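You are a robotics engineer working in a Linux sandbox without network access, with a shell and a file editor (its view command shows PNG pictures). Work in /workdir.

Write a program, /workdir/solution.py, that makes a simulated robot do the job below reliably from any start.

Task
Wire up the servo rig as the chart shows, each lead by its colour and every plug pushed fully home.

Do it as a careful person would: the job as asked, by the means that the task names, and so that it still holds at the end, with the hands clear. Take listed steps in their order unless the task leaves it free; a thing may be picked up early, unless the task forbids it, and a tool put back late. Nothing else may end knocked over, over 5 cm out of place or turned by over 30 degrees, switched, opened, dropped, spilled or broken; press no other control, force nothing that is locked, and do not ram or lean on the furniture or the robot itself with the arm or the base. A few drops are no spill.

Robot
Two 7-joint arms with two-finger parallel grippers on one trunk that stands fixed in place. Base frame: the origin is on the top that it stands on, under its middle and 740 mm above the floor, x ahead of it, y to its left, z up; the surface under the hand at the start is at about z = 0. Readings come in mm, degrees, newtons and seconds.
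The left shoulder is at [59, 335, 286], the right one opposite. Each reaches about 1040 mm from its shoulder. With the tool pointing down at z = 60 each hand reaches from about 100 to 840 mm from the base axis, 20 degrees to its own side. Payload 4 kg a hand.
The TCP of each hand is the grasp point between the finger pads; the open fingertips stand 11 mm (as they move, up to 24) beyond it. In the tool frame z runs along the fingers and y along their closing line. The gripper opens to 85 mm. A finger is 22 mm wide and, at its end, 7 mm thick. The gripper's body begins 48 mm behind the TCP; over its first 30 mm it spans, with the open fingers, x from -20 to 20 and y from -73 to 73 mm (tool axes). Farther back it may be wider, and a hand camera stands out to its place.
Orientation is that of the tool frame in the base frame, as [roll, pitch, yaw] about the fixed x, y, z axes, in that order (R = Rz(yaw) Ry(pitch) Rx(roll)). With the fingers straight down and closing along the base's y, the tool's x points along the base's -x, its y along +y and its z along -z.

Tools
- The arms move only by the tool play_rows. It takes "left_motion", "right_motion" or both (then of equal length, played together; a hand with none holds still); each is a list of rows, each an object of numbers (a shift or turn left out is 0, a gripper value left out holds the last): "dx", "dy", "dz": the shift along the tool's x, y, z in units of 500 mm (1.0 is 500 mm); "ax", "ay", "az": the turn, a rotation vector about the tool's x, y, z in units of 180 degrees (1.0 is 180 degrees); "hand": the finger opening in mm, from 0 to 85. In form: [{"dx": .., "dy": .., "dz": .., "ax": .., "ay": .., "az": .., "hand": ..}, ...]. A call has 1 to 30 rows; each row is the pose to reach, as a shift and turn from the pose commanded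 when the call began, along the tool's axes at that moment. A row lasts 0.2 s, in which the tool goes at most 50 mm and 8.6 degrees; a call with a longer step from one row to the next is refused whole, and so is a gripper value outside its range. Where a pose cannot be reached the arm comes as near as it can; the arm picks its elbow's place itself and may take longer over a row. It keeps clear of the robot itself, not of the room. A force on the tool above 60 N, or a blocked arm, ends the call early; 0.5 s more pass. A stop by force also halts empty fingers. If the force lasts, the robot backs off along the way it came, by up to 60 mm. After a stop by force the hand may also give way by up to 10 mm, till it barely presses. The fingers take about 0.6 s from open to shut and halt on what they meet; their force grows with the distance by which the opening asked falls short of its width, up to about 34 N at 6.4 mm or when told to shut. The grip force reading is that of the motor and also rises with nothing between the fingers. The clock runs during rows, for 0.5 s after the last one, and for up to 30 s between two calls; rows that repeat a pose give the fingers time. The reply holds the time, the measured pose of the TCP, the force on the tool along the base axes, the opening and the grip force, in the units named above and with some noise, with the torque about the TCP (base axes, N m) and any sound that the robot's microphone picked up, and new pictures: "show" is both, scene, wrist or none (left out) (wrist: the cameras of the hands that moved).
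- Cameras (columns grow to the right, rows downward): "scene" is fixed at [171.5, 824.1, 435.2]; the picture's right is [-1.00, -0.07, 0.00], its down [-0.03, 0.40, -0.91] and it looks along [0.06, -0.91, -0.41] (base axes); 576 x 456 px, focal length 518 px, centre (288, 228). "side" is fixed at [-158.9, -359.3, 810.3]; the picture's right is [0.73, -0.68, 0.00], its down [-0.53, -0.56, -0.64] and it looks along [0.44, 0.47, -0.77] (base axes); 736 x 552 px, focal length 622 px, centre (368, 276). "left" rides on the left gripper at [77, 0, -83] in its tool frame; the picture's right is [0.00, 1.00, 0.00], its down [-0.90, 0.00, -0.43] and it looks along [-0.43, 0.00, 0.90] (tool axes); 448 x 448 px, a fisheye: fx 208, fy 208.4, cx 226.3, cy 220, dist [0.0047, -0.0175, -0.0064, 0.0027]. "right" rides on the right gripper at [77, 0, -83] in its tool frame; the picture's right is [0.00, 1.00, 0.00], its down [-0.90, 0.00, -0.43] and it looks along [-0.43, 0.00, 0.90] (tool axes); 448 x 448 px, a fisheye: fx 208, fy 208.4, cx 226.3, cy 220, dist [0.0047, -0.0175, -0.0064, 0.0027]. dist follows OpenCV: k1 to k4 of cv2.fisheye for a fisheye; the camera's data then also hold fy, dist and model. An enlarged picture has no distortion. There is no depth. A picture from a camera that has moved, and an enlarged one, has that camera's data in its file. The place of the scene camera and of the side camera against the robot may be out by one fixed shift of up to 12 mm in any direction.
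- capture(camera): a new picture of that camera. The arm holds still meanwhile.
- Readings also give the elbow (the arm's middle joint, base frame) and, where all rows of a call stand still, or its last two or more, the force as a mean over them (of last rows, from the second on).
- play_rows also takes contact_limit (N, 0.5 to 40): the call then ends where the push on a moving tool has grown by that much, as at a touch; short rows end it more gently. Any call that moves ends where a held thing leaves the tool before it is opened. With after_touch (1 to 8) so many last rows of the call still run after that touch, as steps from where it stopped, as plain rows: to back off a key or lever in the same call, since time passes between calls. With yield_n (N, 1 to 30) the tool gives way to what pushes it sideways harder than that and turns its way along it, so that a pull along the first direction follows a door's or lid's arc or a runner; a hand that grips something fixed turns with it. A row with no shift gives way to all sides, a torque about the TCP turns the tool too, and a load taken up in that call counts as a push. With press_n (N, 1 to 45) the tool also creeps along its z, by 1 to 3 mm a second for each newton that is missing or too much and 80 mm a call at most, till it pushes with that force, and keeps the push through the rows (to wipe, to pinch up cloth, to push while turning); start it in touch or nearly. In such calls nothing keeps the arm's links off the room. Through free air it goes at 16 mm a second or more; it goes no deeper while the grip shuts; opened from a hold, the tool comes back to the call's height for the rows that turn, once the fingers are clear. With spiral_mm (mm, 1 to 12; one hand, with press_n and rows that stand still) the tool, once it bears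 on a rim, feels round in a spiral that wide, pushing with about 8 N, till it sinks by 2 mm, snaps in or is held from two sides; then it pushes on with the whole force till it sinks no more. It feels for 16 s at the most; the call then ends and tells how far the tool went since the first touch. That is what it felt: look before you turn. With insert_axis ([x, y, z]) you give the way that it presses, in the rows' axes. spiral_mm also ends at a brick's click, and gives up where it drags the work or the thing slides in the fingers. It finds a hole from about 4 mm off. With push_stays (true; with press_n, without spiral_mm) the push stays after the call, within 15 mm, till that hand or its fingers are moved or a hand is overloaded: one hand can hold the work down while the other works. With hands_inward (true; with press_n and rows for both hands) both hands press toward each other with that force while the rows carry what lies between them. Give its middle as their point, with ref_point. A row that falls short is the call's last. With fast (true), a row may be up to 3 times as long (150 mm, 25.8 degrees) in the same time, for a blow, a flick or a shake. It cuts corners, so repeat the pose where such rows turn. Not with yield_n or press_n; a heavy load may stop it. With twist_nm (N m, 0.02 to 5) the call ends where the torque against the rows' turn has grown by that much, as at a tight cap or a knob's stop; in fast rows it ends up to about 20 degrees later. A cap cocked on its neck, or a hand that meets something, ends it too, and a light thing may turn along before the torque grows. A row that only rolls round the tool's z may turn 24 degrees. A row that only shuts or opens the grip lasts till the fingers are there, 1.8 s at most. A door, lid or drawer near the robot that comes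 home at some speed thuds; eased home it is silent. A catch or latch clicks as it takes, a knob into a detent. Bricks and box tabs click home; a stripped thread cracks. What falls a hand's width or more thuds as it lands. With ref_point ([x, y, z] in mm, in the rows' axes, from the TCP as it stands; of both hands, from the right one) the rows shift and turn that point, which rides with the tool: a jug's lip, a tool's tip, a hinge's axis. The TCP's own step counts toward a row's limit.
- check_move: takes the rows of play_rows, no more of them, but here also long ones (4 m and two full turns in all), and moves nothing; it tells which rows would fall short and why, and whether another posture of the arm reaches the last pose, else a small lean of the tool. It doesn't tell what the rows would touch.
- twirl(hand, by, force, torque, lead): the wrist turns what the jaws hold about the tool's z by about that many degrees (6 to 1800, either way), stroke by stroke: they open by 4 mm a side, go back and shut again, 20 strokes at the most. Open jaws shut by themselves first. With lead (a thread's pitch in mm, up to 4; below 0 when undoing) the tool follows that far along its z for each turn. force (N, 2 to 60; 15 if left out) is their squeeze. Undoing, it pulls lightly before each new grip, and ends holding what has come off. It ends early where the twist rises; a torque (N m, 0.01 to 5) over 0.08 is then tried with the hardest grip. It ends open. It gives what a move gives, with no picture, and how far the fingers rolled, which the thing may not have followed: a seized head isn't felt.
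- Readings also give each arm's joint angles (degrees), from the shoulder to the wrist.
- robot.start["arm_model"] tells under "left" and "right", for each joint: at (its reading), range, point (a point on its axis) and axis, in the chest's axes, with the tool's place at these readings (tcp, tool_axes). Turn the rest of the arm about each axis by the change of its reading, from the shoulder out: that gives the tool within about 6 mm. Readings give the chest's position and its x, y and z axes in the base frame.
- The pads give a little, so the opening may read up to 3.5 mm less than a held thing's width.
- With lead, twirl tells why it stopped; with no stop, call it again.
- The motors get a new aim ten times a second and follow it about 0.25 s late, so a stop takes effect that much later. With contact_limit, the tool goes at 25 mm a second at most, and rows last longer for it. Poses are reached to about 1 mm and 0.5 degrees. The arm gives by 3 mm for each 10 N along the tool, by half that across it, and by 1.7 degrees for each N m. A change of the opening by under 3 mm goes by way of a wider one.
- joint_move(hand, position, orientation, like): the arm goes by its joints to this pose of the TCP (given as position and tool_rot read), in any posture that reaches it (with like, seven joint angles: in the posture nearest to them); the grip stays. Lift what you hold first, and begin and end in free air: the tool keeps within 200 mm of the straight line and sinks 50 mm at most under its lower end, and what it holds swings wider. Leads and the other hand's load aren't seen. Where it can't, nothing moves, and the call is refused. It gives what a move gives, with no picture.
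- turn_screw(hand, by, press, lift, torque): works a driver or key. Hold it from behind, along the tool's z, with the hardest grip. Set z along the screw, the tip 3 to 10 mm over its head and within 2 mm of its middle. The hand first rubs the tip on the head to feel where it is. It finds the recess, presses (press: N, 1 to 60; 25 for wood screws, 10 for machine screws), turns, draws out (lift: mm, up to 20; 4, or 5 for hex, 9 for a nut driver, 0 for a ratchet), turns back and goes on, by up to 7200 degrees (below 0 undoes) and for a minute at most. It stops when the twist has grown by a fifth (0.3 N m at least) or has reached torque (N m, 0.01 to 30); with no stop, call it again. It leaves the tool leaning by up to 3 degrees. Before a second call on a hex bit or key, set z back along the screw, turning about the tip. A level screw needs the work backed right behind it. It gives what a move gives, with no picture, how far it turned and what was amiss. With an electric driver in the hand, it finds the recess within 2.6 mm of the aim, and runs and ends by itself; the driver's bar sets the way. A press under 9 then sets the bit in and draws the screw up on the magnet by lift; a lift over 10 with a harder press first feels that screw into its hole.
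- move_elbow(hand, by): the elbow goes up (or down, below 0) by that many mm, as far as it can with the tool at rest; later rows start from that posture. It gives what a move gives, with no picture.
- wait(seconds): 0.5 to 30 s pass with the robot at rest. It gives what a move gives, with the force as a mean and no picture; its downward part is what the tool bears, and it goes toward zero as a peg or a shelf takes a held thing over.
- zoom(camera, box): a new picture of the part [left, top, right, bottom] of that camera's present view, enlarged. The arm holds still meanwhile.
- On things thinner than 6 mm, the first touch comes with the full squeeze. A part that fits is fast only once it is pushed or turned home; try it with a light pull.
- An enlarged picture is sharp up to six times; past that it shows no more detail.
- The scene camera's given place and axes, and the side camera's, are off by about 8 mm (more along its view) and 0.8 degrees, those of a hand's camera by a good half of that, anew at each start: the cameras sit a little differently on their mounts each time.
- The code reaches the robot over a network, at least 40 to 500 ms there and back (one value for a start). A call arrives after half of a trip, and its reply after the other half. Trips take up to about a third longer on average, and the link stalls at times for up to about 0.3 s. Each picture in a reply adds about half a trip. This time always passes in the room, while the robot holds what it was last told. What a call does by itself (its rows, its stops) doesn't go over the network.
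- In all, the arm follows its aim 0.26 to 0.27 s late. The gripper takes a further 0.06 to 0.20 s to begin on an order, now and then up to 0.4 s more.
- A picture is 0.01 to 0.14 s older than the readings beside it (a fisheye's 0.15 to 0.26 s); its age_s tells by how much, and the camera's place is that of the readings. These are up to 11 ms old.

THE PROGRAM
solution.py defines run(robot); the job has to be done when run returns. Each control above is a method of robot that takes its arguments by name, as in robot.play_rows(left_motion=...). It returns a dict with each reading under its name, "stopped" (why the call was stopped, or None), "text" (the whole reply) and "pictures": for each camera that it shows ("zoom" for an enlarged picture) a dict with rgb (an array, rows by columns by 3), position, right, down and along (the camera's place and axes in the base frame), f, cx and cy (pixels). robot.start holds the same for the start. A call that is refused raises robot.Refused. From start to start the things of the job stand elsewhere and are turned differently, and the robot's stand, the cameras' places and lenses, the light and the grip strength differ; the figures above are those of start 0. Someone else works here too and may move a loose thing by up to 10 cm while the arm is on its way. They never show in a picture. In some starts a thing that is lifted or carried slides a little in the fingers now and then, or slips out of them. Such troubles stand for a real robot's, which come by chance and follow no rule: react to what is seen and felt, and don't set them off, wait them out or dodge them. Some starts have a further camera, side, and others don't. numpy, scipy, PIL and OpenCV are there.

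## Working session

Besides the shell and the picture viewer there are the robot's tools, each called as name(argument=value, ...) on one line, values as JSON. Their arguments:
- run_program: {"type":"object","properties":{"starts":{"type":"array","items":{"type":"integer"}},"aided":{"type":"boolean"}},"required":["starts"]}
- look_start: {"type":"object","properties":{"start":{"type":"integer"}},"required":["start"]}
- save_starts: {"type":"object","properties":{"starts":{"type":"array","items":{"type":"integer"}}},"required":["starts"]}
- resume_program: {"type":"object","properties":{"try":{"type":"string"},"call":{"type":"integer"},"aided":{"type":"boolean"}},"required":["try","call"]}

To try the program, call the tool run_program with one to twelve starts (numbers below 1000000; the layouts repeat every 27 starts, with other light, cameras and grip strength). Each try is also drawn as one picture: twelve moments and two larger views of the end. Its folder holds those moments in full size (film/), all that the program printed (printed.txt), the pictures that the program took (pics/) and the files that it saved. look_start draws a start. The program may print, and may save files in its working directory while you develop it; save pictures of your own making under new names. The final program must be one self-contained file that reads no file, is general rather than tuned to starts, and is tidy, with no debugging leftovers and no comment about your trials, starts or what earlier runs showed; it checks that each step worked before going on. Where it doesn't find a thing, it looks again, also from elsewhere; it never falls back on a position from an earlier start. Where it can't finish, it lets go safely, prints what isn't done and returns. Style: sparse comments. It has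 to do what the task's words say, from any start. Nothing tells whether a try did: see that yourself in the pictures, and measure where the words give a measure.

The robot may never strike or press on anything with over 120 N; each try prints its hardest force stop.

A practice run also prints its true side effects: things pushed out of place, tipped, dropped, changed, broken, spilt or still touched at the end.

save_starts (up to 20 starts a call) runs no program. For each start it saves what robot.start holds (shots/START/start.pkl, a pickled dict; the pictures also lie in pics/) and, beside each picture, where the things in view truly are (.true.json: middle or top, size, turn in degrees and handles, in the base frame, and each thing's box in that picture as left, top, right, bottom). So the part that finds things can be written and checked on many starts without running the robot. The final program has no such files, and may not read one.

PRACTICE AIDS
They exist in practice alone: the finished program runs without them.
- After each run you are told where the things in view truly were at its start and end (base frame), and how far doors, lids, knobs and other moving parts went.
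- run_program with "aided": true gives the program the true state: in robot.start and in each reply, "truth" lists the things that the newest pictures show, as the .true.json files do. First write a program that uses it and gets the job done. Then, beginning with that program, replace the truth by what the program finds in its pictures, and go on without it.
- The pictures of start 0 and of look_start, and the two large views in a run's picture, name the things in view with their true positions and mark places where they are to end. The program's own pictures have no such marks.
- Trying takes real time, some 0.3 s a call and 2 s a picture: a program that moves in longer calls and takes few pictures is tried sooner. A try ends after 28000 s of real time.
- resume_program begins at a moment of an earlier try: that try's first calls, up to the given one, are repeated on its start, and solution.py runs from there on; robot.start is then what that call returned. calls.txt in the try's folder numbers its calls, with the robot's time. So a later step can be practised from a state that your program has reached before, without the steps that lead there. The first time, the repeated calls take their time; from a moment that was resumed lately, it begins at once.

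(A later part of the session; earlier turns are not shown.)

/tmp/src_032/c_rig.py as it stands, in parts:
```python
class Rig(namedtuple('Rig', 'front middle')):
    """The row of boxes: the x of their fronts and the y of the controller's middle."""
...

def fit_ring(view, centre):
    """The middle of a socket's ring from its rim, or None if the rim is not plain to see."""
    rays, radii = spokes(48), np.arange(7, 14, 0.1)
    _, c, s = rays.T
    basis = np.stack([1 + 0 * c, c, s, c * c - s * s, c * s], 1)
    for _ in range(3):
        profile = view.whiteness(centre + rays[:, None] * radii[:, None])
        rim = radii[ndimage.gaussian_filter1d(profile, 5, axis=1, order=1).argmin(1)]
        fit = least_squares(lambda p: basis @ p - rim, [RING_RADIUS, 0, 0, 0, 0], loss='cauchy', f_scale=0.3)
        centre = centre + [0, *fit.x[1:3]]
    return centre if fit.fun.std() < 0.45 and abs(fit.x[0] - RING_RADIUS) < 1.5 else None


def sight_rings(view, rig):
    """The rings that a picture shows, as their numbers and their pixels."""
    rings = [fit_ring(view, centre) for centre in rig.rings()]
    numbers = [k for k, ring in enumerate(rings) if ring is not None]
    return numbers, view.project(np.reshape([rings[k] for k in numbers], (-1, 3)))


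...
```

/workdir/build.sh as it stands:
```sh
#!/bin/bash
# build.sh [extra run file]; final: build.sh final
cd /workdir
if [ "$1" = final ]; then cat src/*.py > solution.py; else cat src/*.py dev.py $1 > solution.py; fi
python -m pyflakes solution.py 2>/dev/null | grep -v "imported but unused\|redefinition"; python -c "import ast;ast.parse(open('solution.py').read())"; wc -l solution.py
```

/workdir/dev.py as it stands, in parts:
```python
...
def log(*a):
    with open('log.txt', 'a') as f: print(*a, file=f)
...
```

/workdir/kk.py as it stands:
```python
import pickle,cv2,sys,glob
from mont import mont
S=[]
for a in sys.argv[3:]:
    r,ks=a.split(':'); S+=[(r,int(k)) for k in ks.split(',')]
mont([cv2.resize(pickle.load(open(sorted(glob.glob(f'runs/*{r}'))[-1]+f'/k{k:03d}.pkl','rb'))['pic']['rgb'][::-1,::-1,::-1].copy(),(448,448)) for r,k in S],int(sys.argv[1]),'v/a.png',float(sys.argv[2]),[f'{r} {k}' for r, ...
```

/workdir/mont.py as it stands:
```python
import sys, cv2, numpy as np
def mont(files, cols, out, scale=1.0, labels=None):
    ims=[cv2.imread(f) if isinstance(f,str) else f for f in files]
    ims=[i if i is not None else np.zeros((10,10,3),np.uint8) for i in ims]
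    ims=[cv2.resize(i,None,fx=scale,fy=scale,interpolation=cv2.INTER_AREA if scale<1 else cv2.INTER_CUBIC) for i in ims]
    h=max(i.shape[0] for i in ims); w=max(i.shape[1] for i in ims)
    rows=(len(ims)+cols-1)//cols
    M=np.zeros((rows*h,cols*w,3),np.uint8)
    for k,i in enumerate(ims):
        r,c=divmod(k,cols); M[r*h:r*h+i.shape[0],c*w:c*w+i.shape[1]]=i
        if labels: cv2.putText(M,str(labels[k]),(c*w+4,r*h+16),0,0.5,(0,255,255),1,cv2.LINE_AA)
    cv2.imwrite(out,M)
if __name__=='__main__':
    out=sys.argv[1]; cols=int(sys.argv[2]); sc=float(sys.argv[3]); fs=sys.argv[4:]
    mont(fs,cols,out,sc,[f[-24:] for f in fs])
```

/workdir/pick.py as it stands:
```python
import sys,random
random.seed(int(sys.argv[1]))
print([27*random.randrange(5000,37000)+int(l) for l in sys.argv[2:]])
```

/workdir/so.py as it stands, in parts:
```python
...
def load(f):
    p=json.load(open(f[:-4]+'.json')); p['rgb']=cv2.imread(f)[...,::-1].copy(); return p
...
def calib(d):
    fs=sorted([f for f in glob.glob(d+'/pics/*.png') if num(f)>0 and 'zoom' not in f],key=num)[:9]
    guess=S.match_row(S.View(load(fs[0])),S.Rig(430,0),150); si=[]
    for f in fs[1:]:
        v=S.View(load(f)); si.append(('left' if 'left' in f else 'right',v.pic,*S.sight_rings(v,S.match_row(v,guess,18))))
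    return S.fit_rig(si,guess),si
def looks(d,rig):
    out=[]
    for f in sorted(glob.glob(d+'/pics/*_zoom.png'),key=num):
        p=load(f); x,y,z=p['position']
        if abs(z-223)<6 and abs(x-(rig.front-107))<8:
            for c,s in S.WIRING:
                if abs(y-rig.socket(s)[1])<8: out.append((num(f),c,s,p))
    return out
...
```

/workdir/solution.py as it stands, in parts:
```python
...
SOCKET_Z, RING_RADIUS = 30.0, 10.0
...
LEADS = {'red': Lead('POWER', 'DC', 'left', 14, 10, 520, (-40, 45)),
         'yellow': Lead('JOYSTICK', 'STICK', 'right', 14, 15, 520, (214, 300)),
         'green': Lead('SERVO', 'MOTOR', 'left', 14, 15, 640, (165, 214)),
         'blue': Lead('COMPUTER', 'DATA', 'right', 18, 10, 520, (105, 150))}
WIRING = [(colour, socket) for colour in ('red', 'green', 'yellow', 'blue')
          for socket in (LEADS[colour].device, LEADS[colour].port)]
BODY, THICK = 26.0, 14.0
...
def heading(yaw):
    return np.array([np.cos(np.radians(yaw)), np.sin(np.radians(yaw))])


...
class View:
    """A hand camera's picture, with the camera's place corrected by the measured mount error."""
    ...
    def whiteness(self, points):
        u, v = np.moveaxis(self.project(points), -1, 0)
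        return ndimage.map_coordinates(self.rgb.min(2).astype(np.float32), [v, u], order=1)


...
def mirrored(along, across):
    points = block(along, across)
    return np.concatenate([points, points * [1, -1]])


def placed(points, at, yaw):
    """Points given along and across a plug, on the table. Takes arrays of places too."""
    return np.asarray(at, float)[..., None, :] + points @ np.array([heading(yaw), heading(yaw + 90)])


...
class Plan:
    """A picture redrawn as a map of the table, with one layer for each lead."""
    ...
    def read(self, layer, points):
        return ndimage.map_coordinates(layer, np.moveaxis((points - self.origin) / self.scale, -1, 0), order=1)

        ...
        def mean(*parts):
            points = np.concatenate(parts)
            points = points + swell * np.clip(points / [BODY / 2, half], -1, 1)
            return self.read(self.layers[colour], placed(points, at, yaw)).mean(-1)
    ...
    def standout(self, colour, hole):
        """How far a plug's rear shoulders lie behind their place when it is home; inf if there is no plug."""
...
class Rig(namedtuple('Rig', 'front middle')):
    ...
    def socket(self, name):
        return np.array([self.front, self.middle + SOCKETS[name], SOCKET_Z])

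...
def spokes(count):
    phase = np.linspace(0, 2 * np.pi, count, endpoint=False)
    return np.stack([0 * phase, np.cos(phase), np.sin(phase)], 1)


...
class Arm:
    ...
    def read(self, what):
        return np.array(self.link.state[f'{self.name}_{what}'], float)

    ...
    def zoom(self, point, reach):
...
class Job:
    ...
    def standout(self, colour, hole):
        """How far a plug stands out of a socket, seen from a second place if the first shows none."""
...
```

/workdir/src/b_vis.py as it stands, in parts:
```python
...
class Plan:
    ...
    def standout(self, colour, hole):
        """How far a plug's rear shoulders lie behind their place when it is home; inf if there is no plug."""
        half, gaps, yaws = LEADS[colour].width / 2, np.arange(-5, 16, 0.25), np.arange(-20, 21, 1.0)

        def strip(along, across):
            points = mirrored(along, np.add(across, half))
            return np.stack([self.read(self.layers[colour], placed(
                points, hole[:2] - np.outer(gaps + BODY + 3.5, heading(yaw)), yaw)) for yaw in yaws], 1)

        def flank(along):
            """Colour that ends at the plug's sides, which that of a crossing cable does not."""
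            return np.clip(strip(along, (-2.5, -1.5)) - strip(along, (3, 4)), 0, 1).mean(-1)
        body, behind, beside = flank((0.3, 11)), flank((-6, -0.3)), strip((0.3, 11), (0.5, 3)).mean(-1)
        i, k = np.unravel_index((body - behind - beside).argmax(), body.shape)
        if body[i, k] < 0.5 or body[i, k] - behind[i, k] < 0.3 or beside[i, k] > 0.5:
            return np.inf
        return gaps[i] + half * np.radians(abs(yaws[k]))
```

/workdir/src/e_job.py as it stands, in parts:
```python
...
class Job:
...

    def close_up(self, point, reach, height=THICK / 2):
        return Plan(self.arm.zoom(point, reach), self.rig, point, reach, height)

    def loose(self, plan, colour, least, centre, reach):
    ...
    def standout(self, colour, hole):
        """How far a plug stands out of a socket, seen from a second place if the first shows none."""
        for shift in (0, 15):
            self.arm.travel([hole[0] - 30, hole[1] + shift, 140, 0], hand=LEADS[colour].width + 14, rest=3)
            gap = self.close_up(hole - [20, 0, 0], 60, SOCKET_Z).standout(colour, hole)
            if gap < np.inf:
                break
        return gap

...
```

```bash
cd /workdir && cat > so2.py <<'E'
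import sys,glob,pickle,os,numpy as np
from multiprocessing import Pool
from scipy import ndimage
from scipy.optimize import least_squares
import solution as S, so
def fit_arc(view, centre):
    rays, radii = S.spokes(48)[1:24], np.arange(7, 15, 0.1)
    for _ in range(4):
        profile = view.whiteness(centre + rays[:, None] * radii[:, None])
        rim = radii[ndimage.gaussian_filter1d(profile, 5, axis=1, order=1).argmin(1)]
        fit = least_squares(lambda p: S.RING_RADIUS + rays[:, 1:] @ p - rim, [0, 0], loss='cauchy', f_scale=0.3)
        centre = centre + [0, *fit.x]
    return centre, fit.fun.std()
def one(d):
    c='/tmp/cal_'+d[5:]+'.pkl'
    if not os.path.exists(c): pickle.dump(so.calib(d)[0],open(c,'wb'))
    rig,m=pickle.load(open(c,'rb')); out=[]
    for n,col,s,p in so.looks(d,rig):
        hole=rig.socket(s); v=S.View(p,m[S.LEADS[col].arm])
        g0=S.Plan(v,rig,hole-[20,0,0],60,S.SOCKET_Z).standout(col,hole)
        h,sd=fit_arc(v,hole)
        g1=S.Plan(v,rig,hole-[20,0,0],60,h[2]).standout(col,h)
        out.append((d[5:],n,s,g0,g1,*(h-hole)[1:],sd))
    return out
if __name__=='__main__':
    ds=sum([sorted(glob.glob(f'runs/{a}*')) for a in sys.argv[1:]],[])
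    with Pool(2) as P: R=sum(P.map(one,ds),[])
    pickle.dump(R,open('/tmp/so2.pkl','wb'))
    for s in S.SOCKETS:
        a=np.array([r[3:] for r in R if r[2]==s and np.isfinite(r[3])])
        if len(a): print(s,len(a),'mean',a.mean(0).round(2),'sd',a.std(0).round(2),'min',a.min(0).round(2),'max',a.max(0).round(2))
    for r in R:
        if np.isfinite(r[3]) and (abs(r[4])>0.8 or r[-1]>0.45 or r[3]>1.2): print(r[:3],np.round(r[3:],2))
E
time python so2.py 036 037 038
```

```text
SERVO 43 mean [ 0.34 -0.01 -0.08 -0.42  0.38] sd [0.82 0.38 0.7  0.93 0.05] min [-1.   -0.75 -1.18 -2.53  0.31] max [2.24 0.87 1.26 1.14 0.54]
POWER 41 mean [ 0.29  0.05  0.08 -0.24  0.37] sd [0.75 0.43 0.77 0.83 0.04] min [-0.88 -0.75 -1.13 -2.1   0.31] max [2.24 1.12 1.56 0.94 0.53]
DC 43 mean [ 0.36  0.1   0.11 -0.24  0.35] sd [0.72 0.37 0.79 0.94 0.05] min [-1.51 -0.5  -1.19 -2.41  0.28] max [1.99 1.   1.46 2.9  0.51]
STICK 41 mean [ 0.18 -0.05  0.1  -0.3   0.37] sd [0.55 0.39 0.6  0.55 0.03] min [-0.5  -0.5  -1.49 -1.81  0.32] max [1.74 0.87 0.96 0.83 0.45]
MOTOR 43 mean [ 0.26  0.01  0.15 -0.26  0.38] sd [0.66 0.36 0.79 0.81 0.05] min [-0.63 -0.5  -1.24 -2.03  0.31] max [1.87 0.87 1.51 0.99 0.52]
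DATA 38 mean [-0.2  -0.35  0.04 -0.18  0.39] sd [0.52 0.34 0.6  0.59 0.04] min [-1.   -1.   -1.5  -1.17  0.32] max [1.13 0.41 1.04 0.94 0.5 ]
JOYSTICK 40 mean [ 0.1  -0.16  0.1  -0.27  0.37] sd [0.57 0.33 0.61 0.62 0.03] min [-0.75 -0.75 -1.39 -1.91  0.32] max [1.62 0.62 1.27 1.14 0.44]
COMPUTER 40 mean [-0.12 -0.32  0.04 -0.24  0.41] sd [0.59 0.46 0.57 0.6  0.04] min [-1.09 -1.   -1.29 -1.58  0.34] max [1.29 1.29 1.37 0.8  0.53]
('036_start360991', 362, 'JOYSTICK') [ 1.62  0.5   1.27 -1.55  0.44]
('036_start360991', 370, 'JOYSTICK') [ 1.62  0.62  0.93 -1.61  0.39]
('036_start360991', 372, 'STICK') [ 1.74  0.87  0.53 -1.81  0.43]
('036_start360991', 380, 'STICK') [ 1.37  0.62  0.72 -1.11  0.42]
('036_start360991', 383, 'COMPUTER') [ 0.97  0.31  0.6  -1.58  0.51]
('036_start360991', 391, 'COMPUTER') [ 0.72  0.16  0.65 -0.89  0.45]
('036_start360991', 393, 'DATA') [ 1.13  0.31  0.81 -1.06  0.5 ]
('036_start360991', 401, 'DATA') [ 0.97  0.31  0.5  -0.94  0.48]
('036_start603948', 374, 'SERVO') [ 1.49  0.62 -0.19 -1.49  0.44]
('036_start603948', 393, 'COMPUTER') [-1.09 -0.84 -0.46  0.8   0.39]
('036_start745853', 346, 'COMPUTER') [-0.78 -0.84 -1.29  0.44  0.38]
('036_start789596', 322, 'DATA') [-0.78 -1.   -1.05  0.39  0.32]
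('036_start838516', 402, 'COMPUTER') [ 1.29  1.29 -0.1  -0.43  0.42]
('036_start838516', 410, 'COMPUTER') [-0.09  0.22 -0.49 -0.16  0.48]
('036_start879505', 323, 'COMPUTER') [-0.84 -1.   -0.35  0.19  0.4 ]
('036_start879505', 325, 'DATA') [-1.   -1.   -0.14  0.37  0.36]
('037_start135398', 344, 'STICK') [ 1.24  0.5   0.72 -1.16  0.39]
('037_start135398', 354, 'COMPUTER') [ 0.81  0.16  0.16 -1.15  0.53]
('037_start135398', 363, 'COMPUTER') [ 0.97  0.31  0.26 -1.13  0.52]
('037_start135398', 365, 'DATA') [ 0.66  0.41  0.22 -1.17  0.47]
('037_start167581', 305, 'POWER') [ 1.24  0.25 -0.65 -1.58  0.35]
('037_start167581', 315, 'DC') [ 1.24  0.25 -0.83 -1.53  0.38]
('037_start836903', 333, 'COMPUTER') [ 0.56  0.06 -0.05 -1.03  0.45]
('038_start199071', 329, 'COMPUTER') [ 0.41  0.16 -0.22 -0.91  0.47]
('038_start199071', 331, 'DATA') [ 0.66  0.16 -0.04 -0.94  0.46]
('038_start421518', 320, 'POWER') [ 1.99  0.75 -0.79 -1.98  0.45]
('038_start421518', 329, 'POWER') [ 1.99  1.12 -0.51 -1.96  0.43]
('038_start421518', 331, 'DC') [ 1.74  0.87 -1.1  -1.64  0.51]
('038_start421518', 339, 'DC') [ 1.99  1.   -0.87 -2.41  0.47]
('038_start421518', 341, 'SERVO') [ 1.74  0.75 -0.92 -1.92  0.43]
('038_start421518', 350, 'SERVO') [ 2.24  0.62 -1.09 -2.53  0.54]
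('038_start421518', 352, 'MOTOR') [ 1.74  0.75 -0.69 -1.65  0.44]
('038_start421518', 360, 'MOTOR') [ 1.74  0.87 -1.12 -1.79  0.52]
('038_start421518', 375, 'SERVO') [ 1.74  0.62 -1.18 -1.88  0.48]
('038_start421518', 383, 'SERVO') [ 1.87  0.87 -0.81 -2.13  0.48]
('038_start421518', 385, 'POWER') [ 2.24  1.   -1.13 -2.1   0.53]
('038_start421518', 394, 'POWER') [ 1.99  1.   -0.97 -2.05  0.45]
('038_start421518', 396, 'DC') [ 1.99  0.75 -1.15 -2.11  0.49]
('038_start421518', 404, 'DC') [ 1.74  0.87 -1.19 -1.6   0.46]
('038_start421518', 406, 'SERVO') [ 2.24  0.5  -0.84 -2.17  0.45]
('038_start421518', 415, 'SERVO') [ 1.74  0.5  -0.79 -1.72  0.45]
('038_start421518', 417, 'MOTOR') [ 1.74  0.62 -1.05 -2.03  0.5 ]
('038_start421518', 425, 'MOTOR') [ 1.87  0.5  -1.24 -1.65  0.48]
('038_start421518', 433, 'COMPUTER') [-0.59 -0.84 -0.09 -0.14  0.42]
('038_start484323', 337, 'COMPUTER') [ 0.72 -0.25  1.14 -1.03  0.48]
('038_start650598', 376, 'JOYSTICK') [ 1.37  0.25 -0.71 -1.91  0.42]
('038_start973615', 326, 'SERVO') [ 0.74  0.12 -1.04 -1.27  0.45]
real	1m14.977s
user	2m11.237s
sys	0m1.956s
```

```bash
cd /workdir && python - <<'E'
p='src/c_rig.py'; s=open(p).read()
old=s[s.index('def fit_ring('):s.index('def sight_rings(')]
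new='''def trace_rim(view, centre, rays):
    """How far from the centre a socket's white ring ends along each ray."""
    radii = np.arange(7, 14, 0.1)
    profile = view.whiteness(centre + rays[:, None] * radii[:, None])
    return radii[ndimage.gaussian_filter1d(profile, 5, axis=1, order=1).argmin(1)]


def fit_ring(view, centre):
    """The middle of a socket's ring from its rim, or None if the rim is not plain to see."""
    rays = spokes(48)
    _, c, s = rays.T
    basis = np.stack([1 + 0 * c, c, s, c * c - s * s, c * s], 1)
    for _ in range(3):
        rim = trace_rim(view, centre, rays)
        fit = least_squares(lambda p: basis @ p - rim, [RING_RADIUS, 0, 0, 0, 0], loss='cauchy', f_scale=0.3)
        centre = centre + [0, *fit.x[1:3]]
    return centre if fit.fun.std() < 0.45 and abs(fit.x[0] - RING_RADIUS) < 1.5 else None


def fit_arc(view, guess):
    """The middle of a ring from the upper half that a plug leaves in sight; the guess if that is not plain."""
    rays, centre = spokes(48)[1:24], guess
    for _ in range(4):
        rim = trace_rim(view, centre, rays)
        fit = least_squares(lambda p: RING_RADIUS + rays[:, 1:] @ p - rim, [0, 0], loss='cauchy', f_scale=0.3)
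        centre = centre + [0, *fit.x]
    return centre if fit.fun.std() < 0.7 and np.linalg.norm(centre - guess) < 4.5 else guess


'''
open(p,'w').write(s.replace(old,new))
p='src/e_job.py'; s=open(p).read()
old='''            gap = self.close_up(hole - [20, 0, 0], 60, SOCKET_Z).standout(colour, hole)
'''
new='''            view = self.arm.zoom(hole - [20, 0, 0], 60)
            ring = fit_arc(view, hole)
            gap = Plan(view, self.rig, hole - [20, 0, 0], 60, ring[2]).standout(colour, ring)
'''
assert old in s; s=s.replace(old,new)
old='''    def close_up(self, point, reach, height=THICK / 2):
        return Plan(self.arm.zoom(point, reach), self.rig, point, reach, height)
'''
new='''    def close_up(self, point, reach):
        return Plan(self.arm.zoom(point, reach), self.rig, point, reach)
'''
assert old in s; s=s.replace(old,new)
open(p,'w').write(s)
E
./build.sh final; diff /tmp/solution_038.py solution.py
cat > so3.py <<'E'
import sys,glob,pickle,numpy as np
import solution as S
R=[]
for a in sys.argv[1:]:
  for f in sorted(glob.glob(f'runs/{a}*/k*.pkl')):
    k=pickle.load(open(f,'rb'))
    if k['box'] is None or not k['rig']: continue
    rig=S.Rig(*k['rig']); x,y,z=k['pic']['position']
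    if abs(z-223)<6 and abs(x-(rig.front-107))<8 and k['pic']['down'][0]>0.85:
        for c,s in S.WIRING:
            hole=rig.socket(s)
            if abs(y-hole[1])<8 and S.LEADS[c].arm==k['arm']:
                v=S.View(k['pic'],k['mount'])
                g0=S.Plan(v,rig,hole-[20,0,0],60,S.SOCKET_Z).standout(c,hole)
                h=S.fit_arc(v,hole); g1=S.Plan(v,rig,hole-[20,0,0],60,h[2]).standout(c,h)
                t=[t for t in k['truth'] or [] if c+' plug'==t['name'] and abs(t['centre'][1]-hole[1])<10 and t['centre'][2]>15]
                tg=(round(rig.front/5)*5-(14 if c in('red','blue') else 11.5)-t[0]['centre'][0]) if t else None
                R.append((f[5:],s,g0,g1,h[2]-30,h is hole,tg))
for r in R:
    if (np.isfinite(r[2]) or np.isfinite(r[3])) and (max(r[2],r[3])>1.2 or r[5]): print(r[0],r[1],np.round(r[2:5],1),'guess' if r[5] else '',r[6])
a=np.array([r[2:4] for r in R]); ok=(a<1.5).all(1); print(len(a),ok.sum(),a[ok].mean(0),a[ok].std(0),'guess',sum(r[5] for r in R))
E
time python so3.py 030 031 034_start616500 032_start190818
```

```text
880 solution.py
269a270,276
> def trace_rim(view, centre, rays):
>     """How far from the centre a socket's white ring ends along each ray."""
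>     radii = np.arange(7, 14, 0.1)
>     profile = view.whiteness(centre + rays[:, None] * radii[:, None])
>     return radii[ndimage.gaussian_filter1d(profile, 5, axis=1, order=1).argmin(1)]
> 
> 
272c279
<     rays, radii = spokes(48), np.arange(7, 14, 0.1)
---
>     rays = spokes(48)
276,277c283
<         profile = view.whiteness(centre + rays[:, None] * radii[:, None])
<         rim = radii[ndimage.gaussian_filter1d(profile, 5, axis=1, order=1).argmin(1)]
---
>         rim = trace_rim(view, centre, rays)
282a289,298
> def fit_arc(view, guess):
>     """The middle of a ring from the upper half that a plug leaves in sight; the guess if that is not plain."""
>     rays, centre = spokes(48)[1:24], guess
>     for _ in range(4):
>         rim = trace_rim(view, centre, rays)
>         fit = least_squares(lambda p: RING_RADIUS + rays[:, 1:] @ p - rim, [0, 0], loss='cauchy', f_scale=0.3)
>         centre = centre + [0, *fit.x]
>     return centre if fit.fun.std() < 0.7 and np.linalg.norm(centre - guess) < 4.5 else guess
> 
> 
517,518c533,534
<     def close_up(self, point, reach, height=THICK / 2):
<         return Plan(self.arm.zoom(point, reach), self.rig, point, reach, height)
---
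>     def close_up(self, point, reach):
>         return Plan(self.arm.zoom(point, reach), self.rig, point, reach)
759c775,777
<             gap = self.close_up(hole - [20, 0, 0], 60, SOCKET_Z).standout(colour, hole)
---
>             view = self.arm.zoom(hole - [20, 0, 0], 60)
>             ring = fit_arc(view, hole)
>             gap = Plan(view, self.rig, hole - [20, 0, 0], 60, ring[2]).standout(colour, ring)
030_start72407/k006.pkl STICK [12.2 12.1 -0.6]  11.5
030_start72407/k008.pkl STICK [ 7.   7.1 -0.2]  6.5
030_start72407/k012.pkl DC [16.  15.7  0.8]  None
030_start72407/k014.pkl DC [15.7 16.6  0.4]  None
030_start72407/k033.pkl DC [15.2 15.7  1.3]  None
031_start4001/k080.pkl MOTOR [2.6 2.8 0.6]  2.5
031_start4001/k086.pkl DATA [8.6 9.  0.4]  7.0
031_start4001/k088.pkl DATA [ 6.4  5.9 -1.8]  5.0
031_start4032/k165.pkl POWER [15.9 15.9 -0.2]  0.0
031_start4032/k167.pkl POWER [ 7.5  7.9 -0.3]  7.0
031_start4032/k169.pkl POWER [16.2 16.   0. ]  5.0
031_start4032/k173.pkl SERVO [ 1.4  0.5 -0.6]  0.5
031_start4032/k259.pkl POWER [ 1.4  0.9 -0.3]  0.0
031_start4063/k088.pkl JOYSTICK [2.7 3.  1.7]  3.5
031_start4063/k093.pkl DATA [2.3 2.4 1.3]  3.0
031_start4094/k077.pkl DC [ 3.   3.  -0.1]  2.0
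031_start4094/k084.pkl COMPUTER [2.7 2.9 0.5]  3.0
031_start4125/k120.pkl POWER [1.9 1.9 0.2]  2.0
031_start4125/k126.pkl JOYSTICK [ 2.7  2.  -1.2]  1.5
031_start4156/k078.pkl DC [10.7 10.6 -0.7]  6.0
031_start4156/k080.pkl DC [16.  16.1 -0.2]  None
031_start4156/k087.pkl DATA [ 2.5  2.7 -0.2]  3.0
031_start4156/k090.pkl DC [16.8 16.6 -0.4]  None
031_start4187/k058.pkl DC [1.6 2.2 1.4]  2.0
031_start4187/k063.pkl JOYSTICK [2.8 3.4 1.1]  3.5
031_start4218/k076.pkl STICK [ 1.9  1.5 -0.2]  1.5
031_start4249/k080.pkl POWER [ 3.   2.8 -0.4]  3.0
031_start4249/k087.pkl STICK [3.5 3.4 0.3]  3.5
031_start4280/k064.pkl MOTOR [ 7.5  7.8 -0.6]  None
031_start4280/k090.pkl POWER [ 3.8  3.8 -0.1]  4.0
031_start4311/k065.pkl POWER [ 1.2  0.8 -0.3]  0.0
031_start4311/k070.pkl MOTOR [7.6 8.  0.3]  7.5
031_start4311/k074.pkl STICK [ 8.2  8.5 -0.4]  8.5
031_start4342/k088.pkl SERVO [ 2.   1.8 -0. ]  2.5
031_start4342/k093.pkl STICK [ 0.4  4.4 -0.9]  0.5
031_start4342/k094.pkl COMPUTER [ 3.7  3.4 -0.4]  4.0
032_start190818/k141.pkl SERVO [ 1.4  1.  -1.3]  None
032_start190818/k276.pkl DC [ 1.6  1.1 -1. ]  None
300 197 [ 0.04440375 -0.04950487] [0.52913406 0.38670123] guess 0
real	0m56.425s
user	0m43.921s
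sys	0m2.458s
```

```bash
cd /workdir && python kk.py 4 0.9 031_start4342:93 031_start4032:165,167,169 && python - <<'E'
import pickle
for f in ('031_start4342/k093','031_start4032/k165','031_start4032/k169'):
    k=pickle.load(open(f'/workdir/runs/{f}.pkl','rb')); print(f,k['rig'],[(t['name'],t['centre'],t['yaw'],t['tilt']) for t in k['truth'] if 'plug' in t['name'] and t['name'][0] in 'ry'])
E
```

```text
031_start4342/k093 (np.float64(444.34802984855116), np.float64(40.14622642701888)) [('red plug', [431.0, 240.0, 30.0], -90.0, 90), ('red plug', [431.0, 130.0, 30.0], 90.0, 90), ('yellow plug', [433.0, 40.0, 30.0], -140.0, 90), ('yellow plug', [434.0, -160.0, 30.0], -75.0, 90)]
031_start4032/k165 (np.float64(445.5048722518635), np.float64(-60.13221807978775)) [('red plug', [422.0, 141.0, 9.0], 94.0, 99), ('red plug', [431.0, 140.0, 30.0], 90.0, 89), ('yellow plug', [434.0, -260.0, 30.0], -90.0, 90), ('yellow plug', [433.0, -60.0, 30.0], -90.0, 89)]
031_start4032/k169 (np.float64(445.5048722518635), np.float64(-60.13221807978775)) [('red plug', [420.0, 139.0, 9.0], 93.0, 99), ('red plug', [426.0, 140.0, 26.0], 90.0, 101), ('yellow plug', [434.0, -260.0, 30.0], -90.0, 90), ('yellow plug', [433.0, -60.0, 30.0], -90.0, 89)]
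```

View /workdir/v/a.png

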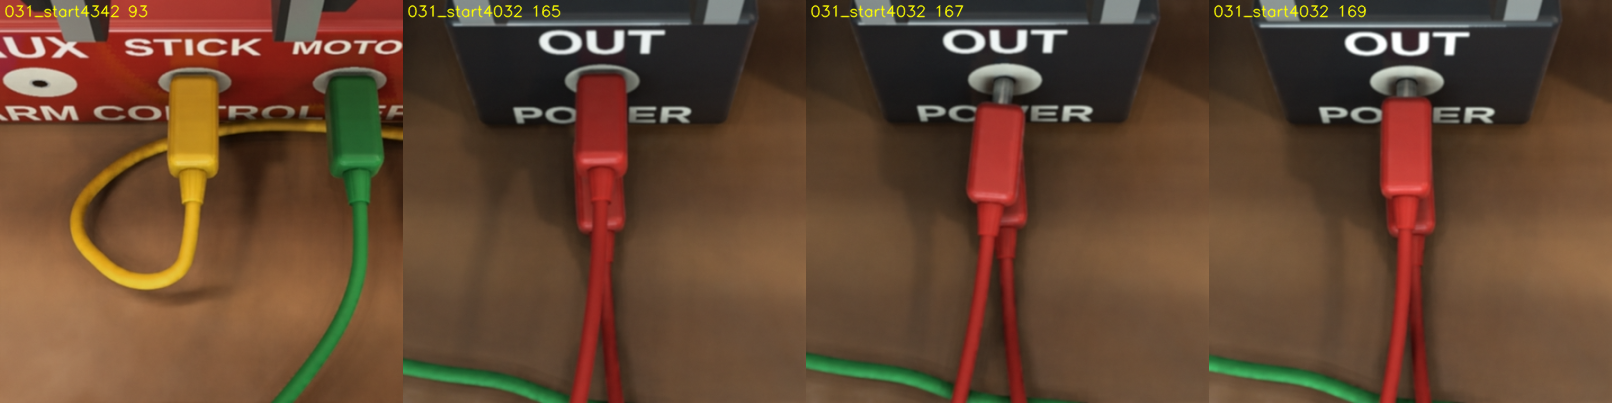

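```bash
cd /workdir && python - <<'E'
import pickle,numpy as np,cv2
import solution as S
from solution import *
k=pickle.load(open('runs/031_start4342/k093.pkl','rb')); rig=S.Rig(*k['rig']); hole=rig.socket('STICK'); v=S.View(k['pic'],k['mount'])
ims=[]
for h in (hole,S.fit_arc(v,hole)):
    print(h)
    self=S.Plan(v,rig,hole-[20,0,0],60,h[2]); colour='yellow'
    half, gaps, yaws = LEADS[colour].width / 2, np.arange(-5, 16, 0.25), np.arange(-20, 21, 1.0)
    def strip(along, across):
        points = mirrored(along, np.add(across, half))
        return np.stack([self.read(self.layers[colour], placed(points, h[:2] - np.outer(gaps + BODY + 3.5, heading(yaw)), yaw)) for yaw in yaws], 1)
    def flank(along): return np.clip(strip(along, (-2.5, -1.5)) - strip(along, (3, 4)), 0, 1).mean(-1)
    body, behind, beside = flank((0.3, 11)), flank((-6, -0.3)), strip((0.3, 11), (0.5, 3)).mean(-1)
    sc=body-behind-beside; i,kk=np.unravel_index(sc.argmax(),sc.shape); print(gaps[i],yaws[kk],sc.max(),body[i,kk],behind[i,kk],beside[i,kk]); print(np.c_[gaps,sc.max(1),yaws[sc.argmax(1)]][14:44:2].T.round(2))
    ims+= [self.rgb[...,::-1],np.repeat((self.layers[colour]*255).astype(np.uint8)[...,None],3,2)]
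cv2.imwrite('v/a.png',cv2.resize(np.hstack(ims),None,fx=1.3,fy=1.3))
E
```

```text
[444.34802985  40.14622643  30.        ]
0.25 -1.0 0.54134554 0.7624042 0.01877402 0.20228462
[[-1.5  -1.   -0.5   0.    0.5   1.    1.5   2.    2.5   3.    3.5   4.
   4.5   5.    5.5 ]
 [ 0.29  0.34  0.42  0.54  0.52  0.48  0.48  0.51  0.51  0.48  0.48  0.51
   0.51  0.48  0.48]
 [-1.   -1.   -1.   -1.   -1.   -1.   -1.   -1.    0.   -1.   -1.   -1.
   0.    0.   -1.  ]]
[444.34802985  40.33832441  29.1479963 ]
4.25 1.0 0.5437534 0.6300432 0.00038692207 0.08590292
[[-1.5  -1.   -0.5   0.    0.5   1.    1.5   2.    2.5   3.    3.5   4.
   4.5   5.    5.5 ]
 [ 0.33  0.37  0.47  0.53  0.48  0.48  0.5   0.52  0.49  0.48  0.49  0.54
   0.51  0.48  0.48]
 [-1.   -1.    0.    0.    0.    0.    0.    0.    0.    0.    0.    1.
   1.   -1.    0.  ]]
```

View /workdir/v/a.png

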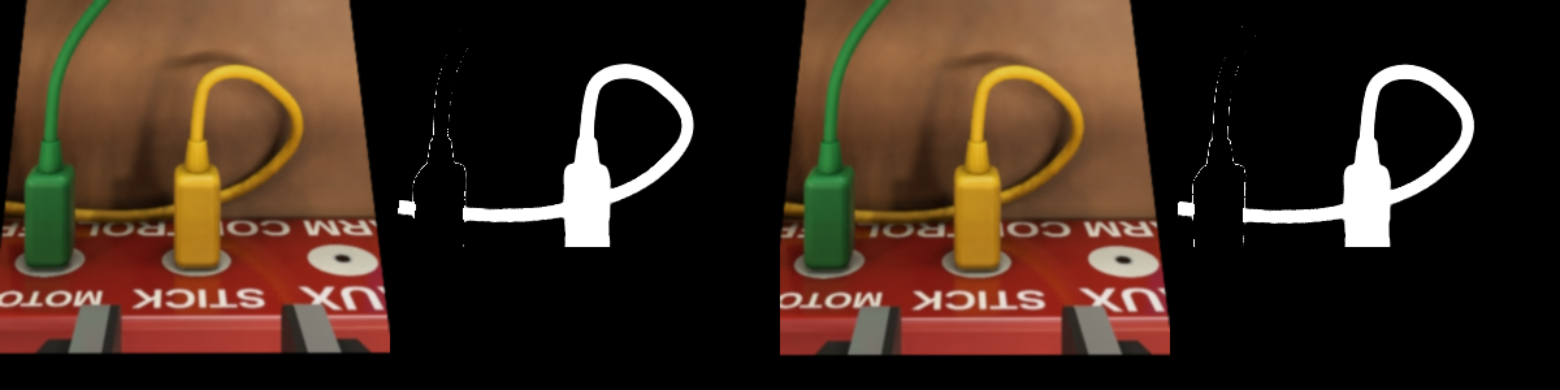

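```bash
cd /workdir && cat > so4.py <<'E'
import sys,glob,pickle,os,numpy as np
from multiprocessing import Pool
import solution as S, so
from solution import *
def variants(self,colour,hole):
    half, gaps, yaws = LEADS[colour].width / 2, np.arange(-5, 16, 0.25), np.arange(-20, 21, 1.0)
    def strip(along, across):
        points = mirrored(along, np.add(across, half))
        return np.stack([self.read(self.layers[colour], placed(points, hole[:2] - np.outer(gaps + BODY + 3.5, heading(yaw)), yaw)) for yaw in yaws], 1)
    def flank(along): return np.clip(strip(along, (-2.5, -1.5)) - strip(along, (3, 4)), 0, 1).mean(-1)
    body, behind, beside = flank((0.3, 11)), flank((-6, -0.3)), strip((0.3, 11), (0.5, 3)).mean(-1)
    edge=flank((0.3,4)); out=[]
    for sc in (body-behind-beside, body+0.5*edge-1.5*behind-beside, body+0.5*edge-behind-beside, body-behind-0.5*beside):
        i,k=np.unravel_index(sc.argmax(),sc.shape)
        out.append(np.inf if body[i, k] < 0.5 or body[i, k] - behind[i, k] < 0.3 or beside[i, k] > 0.5 else gaps[i] + half * np.radians(abs(yaws[k])))
    return out
def meas(v,rig,c,s):
    hole=rig.socket(s); h=fit_arc(v,hole); return variants(Plan(v,rig,hole-[20,0,0],60,h[2]),c,h)
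def one(d):
    R=[]
    if int(d[5:8])>=36:
        rig,m=pickle.load(open('/tmp/cal_'+d[5:]+'.pkl','rb'))
        return [(d[5:],n,s,None,meas(View(p,m[LEADS[c].arm]),rig,c,s)) for n,c,s,p in so.looks(d,rig)]
    for f in sorted(glob.glob(d+'/k*.pkl')):
        k=pickle.load(open(f,'rb'))
        if k['box'] is None or not k['rig']: continue
        rig=S.Rig(*k['rig']); x,y,z=k['pic']['position']
        if abs(z-223)<6 and abs(x-(rig.front-107))<8 and k['pic']['down'][0]>0.85:
            for c,s in WIRING:
                hole=rig.socket(s)
                if abs(y-hole[1])<8 and LEADS[c].arm==k['arm']:
                    t=[t for t in k['truth'] or [] if c+' plug'==t['name'] and abs(t['centre'][1]-hole[1])<10 and t['centre'][2]>15]
                    tg=(round(rig.front/5)*5-(14 if c in('red','blue') else 11.5)-t[0]['centre'][0]) if t else (99 if k['truth'] else None)
                    R.append((d[5:],f[-8:-4],s,tg,meas(View(k['pic'],k['mount']),rig,c,s)))
    return R
if __name__=='__main__':
    ds=sum([sorted(glob.glob(f'runs/{a}*')) for a in sys.argv[1:]],[])
    with Pool(2) as P: R=sum(P.map(one,ds),[])
    a=np.array([r[4] for r in R]); ok=(a<1.6).all(1); print(len(a),ok.sum(),np.isinf(a).all(1).sum(),a[ok].mean(0).round(2),a[ok].std(0).round(2),a[ok].max(0).round(2))
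    for r in R:
        g=np.array(r[4])
        if not np.isinf(g).all() and (g.max()>1.6 or (r[3] or 0)>1): print(*r[:4],g.round(1))
E
time python so4.py 030 031 032 033 034 035 036 037 038
```

```text
1033 922 78 [-0.07 -0.14 -0.25 -0.08] [0.39 0.4  0.42 0.39] [1.5 1.5 1.5 1.5]
030_start72407 k006 STICK 11.5 [12.1 12.1 11.9 12.1]
030_start72407 k008 STICK 6.5 [7.1 7.1 7.1 7.1]
030_start72407 k012 DC 99 [15.7 15.5 15.5 15.7]
030_start72407 k014 DC 99 [16.6 16.6 16.6 16.6]
030_start72407 k033 DC 99 [15.7 15.5 15.5 15.7]
031_start4001 k080 MOTOR 2.5 [2.8 2.5 2.5 2.8]
031_start4001 k086 DATA 7.0 [9.  9.  8.8 9. ]
031_start4001 k088 DATA 5.0 [5.9 5.9 5.7 5.9]
031_start4032 k165 POWER 0.0 [15.9 15.6 15.6 15.9]
031_start4032 k167 POWER 7.0 [7.9 7.9 7.9 8.1]
031_start4032 k169 POWER 5.0 [16. 16. 16. 16.]
031_start4063 k088 JOYSTICK 3.5 [3.  3.  2.9 3. ]
031_start4063 k093 DATA 3.0 [2.4 2.2 2.2 2.2]
031_start4094 k077 DC 2.0 [3.  2.8 2.8 3. ]
031_start4094 k084 COMPUTER 3.0 [2.9 2.7 2.7 2.9]
031_start4125 k120 POWER 2.0 [1.9 1.9 1.9 1.9]
031_start4125 k126 JOYSTICK 1.5 [2.  1.8 1.8 2. ]
031_start4156 k078 DC 6.0 [10.6 10.6 10.6 10.6]
031_start4156 k080 DC 99 [16.1 15.8 15.8 16.1]
031_start4156 k087 DATA 3.0 [2.7 2.7 2.4 2.7]
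031_start4156 k090 DC 99 [16.6 16.3 16.1 16.6]
031_start4187 k058 DC 2.0 [2.2 2.  2.  2.2]
031_start4187 k063 JOYSTICK 3.5 [3.4 3.4 3.1 3.4]
031_start4218 k076 STICK 1.5 [1.5 1.5 1.5 1.5]
031_start4218 k079 DATA 2.0 [1. 1. 1. 1.]
031_start4249 k080 POWER 3.0 [2.8 2.5 2.5 2.8]
031_start4249 k087 STICK 3.5 [3.4 3.4 3.1 3.4]
031_start4280 k064 MOTOR 99 [7.8 7.6 7.2 7.8]
031_start4280 k090 POWER 4.0 [3.8 3.8 3.5 3.8]
031_start4311 k070 MOTOR 7.5 [8.  8.  7.7 8. ]
031_start4311 k074 STICK 8.5 [8.5 8.2 8.2 8.5]
031_start4342 k088 SERVO 2.5 [1.8 1.8 1.8 1.8]
031_start4342 k093 STICK 0.5 [ 4.4 -0.2 -0.2  0. ]
031_start4342 k094 COMPUTER 4.0 [3.4 3.4 3.2 3.4]
034_start345531 k057 MOTOR None [3.6 1.6 1.6 1.9]
real	0m53.812s
user	1m28.683s
sys	0m3.432s
```

```bash
cd /workdir && python kk.py 3 1.2 034_start345531:57,58 && grep -n -A14 "k057" runs/034_start345531/log.txt | cut -c1-150; grep -B8 "k057" runs/034_start345531/log.txt | cut -c1-150
```

```text
494:  #271 [k057] left zoom [174, 150, 278, 254]  
495-< standout = 1.62
496-> seize green [ 444.7 -105.2   30. ] 1.62
497-  #272 666s l 3 [ 426.5 -104.9   84.5] [180.   0. 180.] F [ 1.  0. -0.] o 27.9 0.0 J [ 30  54 -40  76  36  63 106]  
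498-  #273 669s l 10 [ 426.4 -105.2   47.7] [ 180.    0. -180.] F [ 0.  1. -0.] o 27.9 0.0 J [ 31  57 -38  77  37  58 104]  
499-  #274 670s l 1 [ 425.8 -105.    47.5] [ 180.   -0. -180.] F [-1.  2.  0.] o 13.8 40.1 J [ 31  57 -38  77  37  59 104]  
500-< seize = True
501-  #275 673s l 8 [ 428.2 -104.7   47.9] [-180.   -1.  180.] F [-1.  1. -1.] o 13.8 39.8 J [ 30  57 -38  77  37  59 106]  STOP stopped in row 8 (lef
502-> let_go green
503-  #276 675s l 1 [ 428.4 -105.1   48.2] [-180.   -0.  180.] F [0. 0. 1.] o 27.5 0.0 J [ 30  57 -38  77  37  58 105]  
504-  #277 676s l 3 [ 373.8 -105.9  140. ] [-180.    0.  180.] F [ 0. -0.  1.] o 27.5 0.0 J [ 32  46 -42  81  33  65 101]  
505-> standout green [ 444.7 -105.2   30. ]
506-  #278 678s l 5 [ 414.1 -104.5  139.3] [180.  -0. 180.] F [ 0. -0.  0.] o 27.5 0.0 J [ 30  49 -42  74  33  68 107]  
507-  #279 [k058] left zoom [174, 150, 278, 254]  
508-< standout = 0.12
> standout green [444.7 249.8  30. ]
  #268 659s l 9 [412.4 249.2 140. ] [ 180.   -0. -180.] F [-0.  0. -1.] o 27.9 0.1 J [-23  30 -50 115  30  49 136]  
  #269 [k056] left zoom [175, 152, 279, 256]  
< standout = 0.37
< inspect = True
> inspect green MOTOR
> standout green [ 444.7 -105.2   30. ]
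  #270 664s l 12 [ 414.  -104.9  139.7] [-180.    0. -180.] F [0. 0. 0.] o 27.9 0.1 J [ 30  49 -42  75  33  68 106]  
  #271 [k057] left zoom [174, 150, 278, 254]  
```

View /workdir/v/a.png

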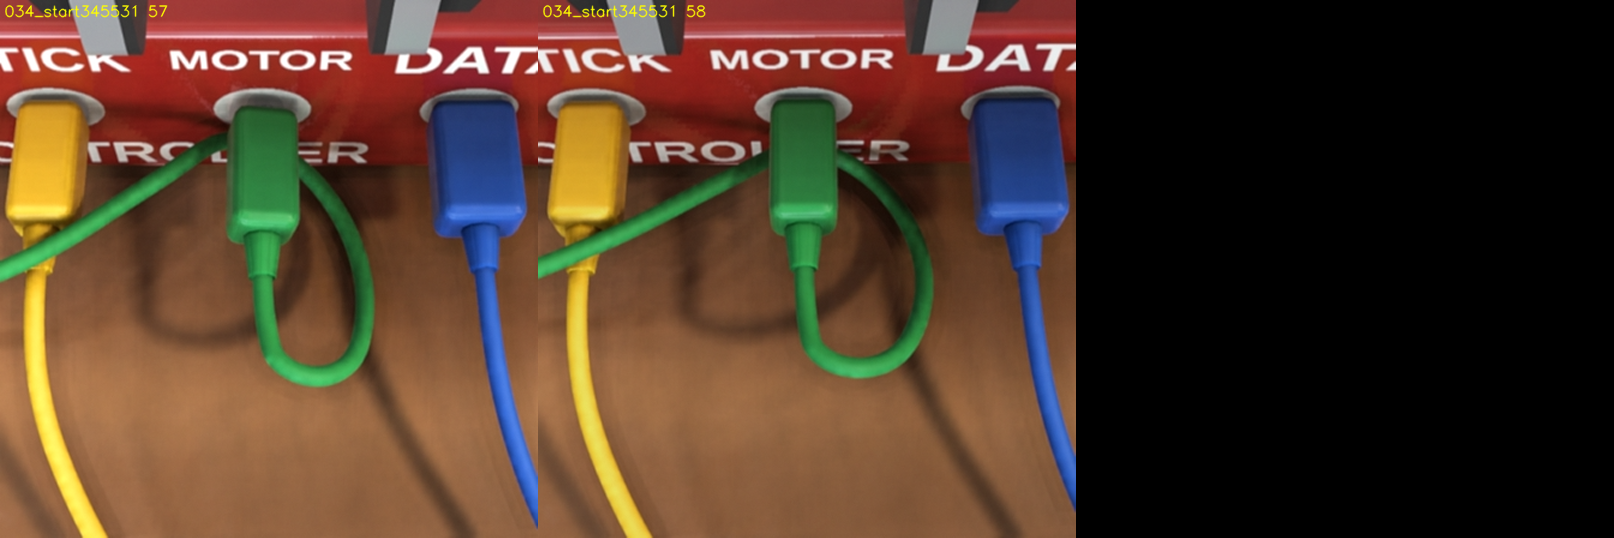

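```bash
cd /workdir && python - <<'E'
p='src/b_vis.py'; s=open(p).read()
old='(body - behind - beside).argmax()'; assert s.count(old)==1
open(p,'w').write(s.replace(old,'(body - behind - 0.5 * beside).argmax()'))
E
./build.sh final && cp solution.py /tmp/solution_040.py; grep -c "truth\|pickle\|log(f" solution.py; python pick.py 8 7 8 10 21 6 14 4 9 20 2 25 17; python pick.py 9 0 1 3 5 11 12 13 15 16 18 19 22; ls runs | sed 's/.*start//' | sort -u > /tmp/used.txt; (python pick.py 8 7 8 10 21 6 14 4 9 20 2 25 17; python pick.py 9 0 1 3 5 11 12 13 15 16 18 19 22) | tr -c '0-9\n' '\n' | grep . | grep -xFf /tmp/used.txt
```

```text
880 solution.py
0
[335563, 462707, 986374, 467121, 246759, 305870, 758569, 173727, 210377, 256070, 353941, 852758]
[544617, 677512, 465267, 371336, 257564, 299685, 901678, 733659, 140686, 434340, 579844, 545287]
```

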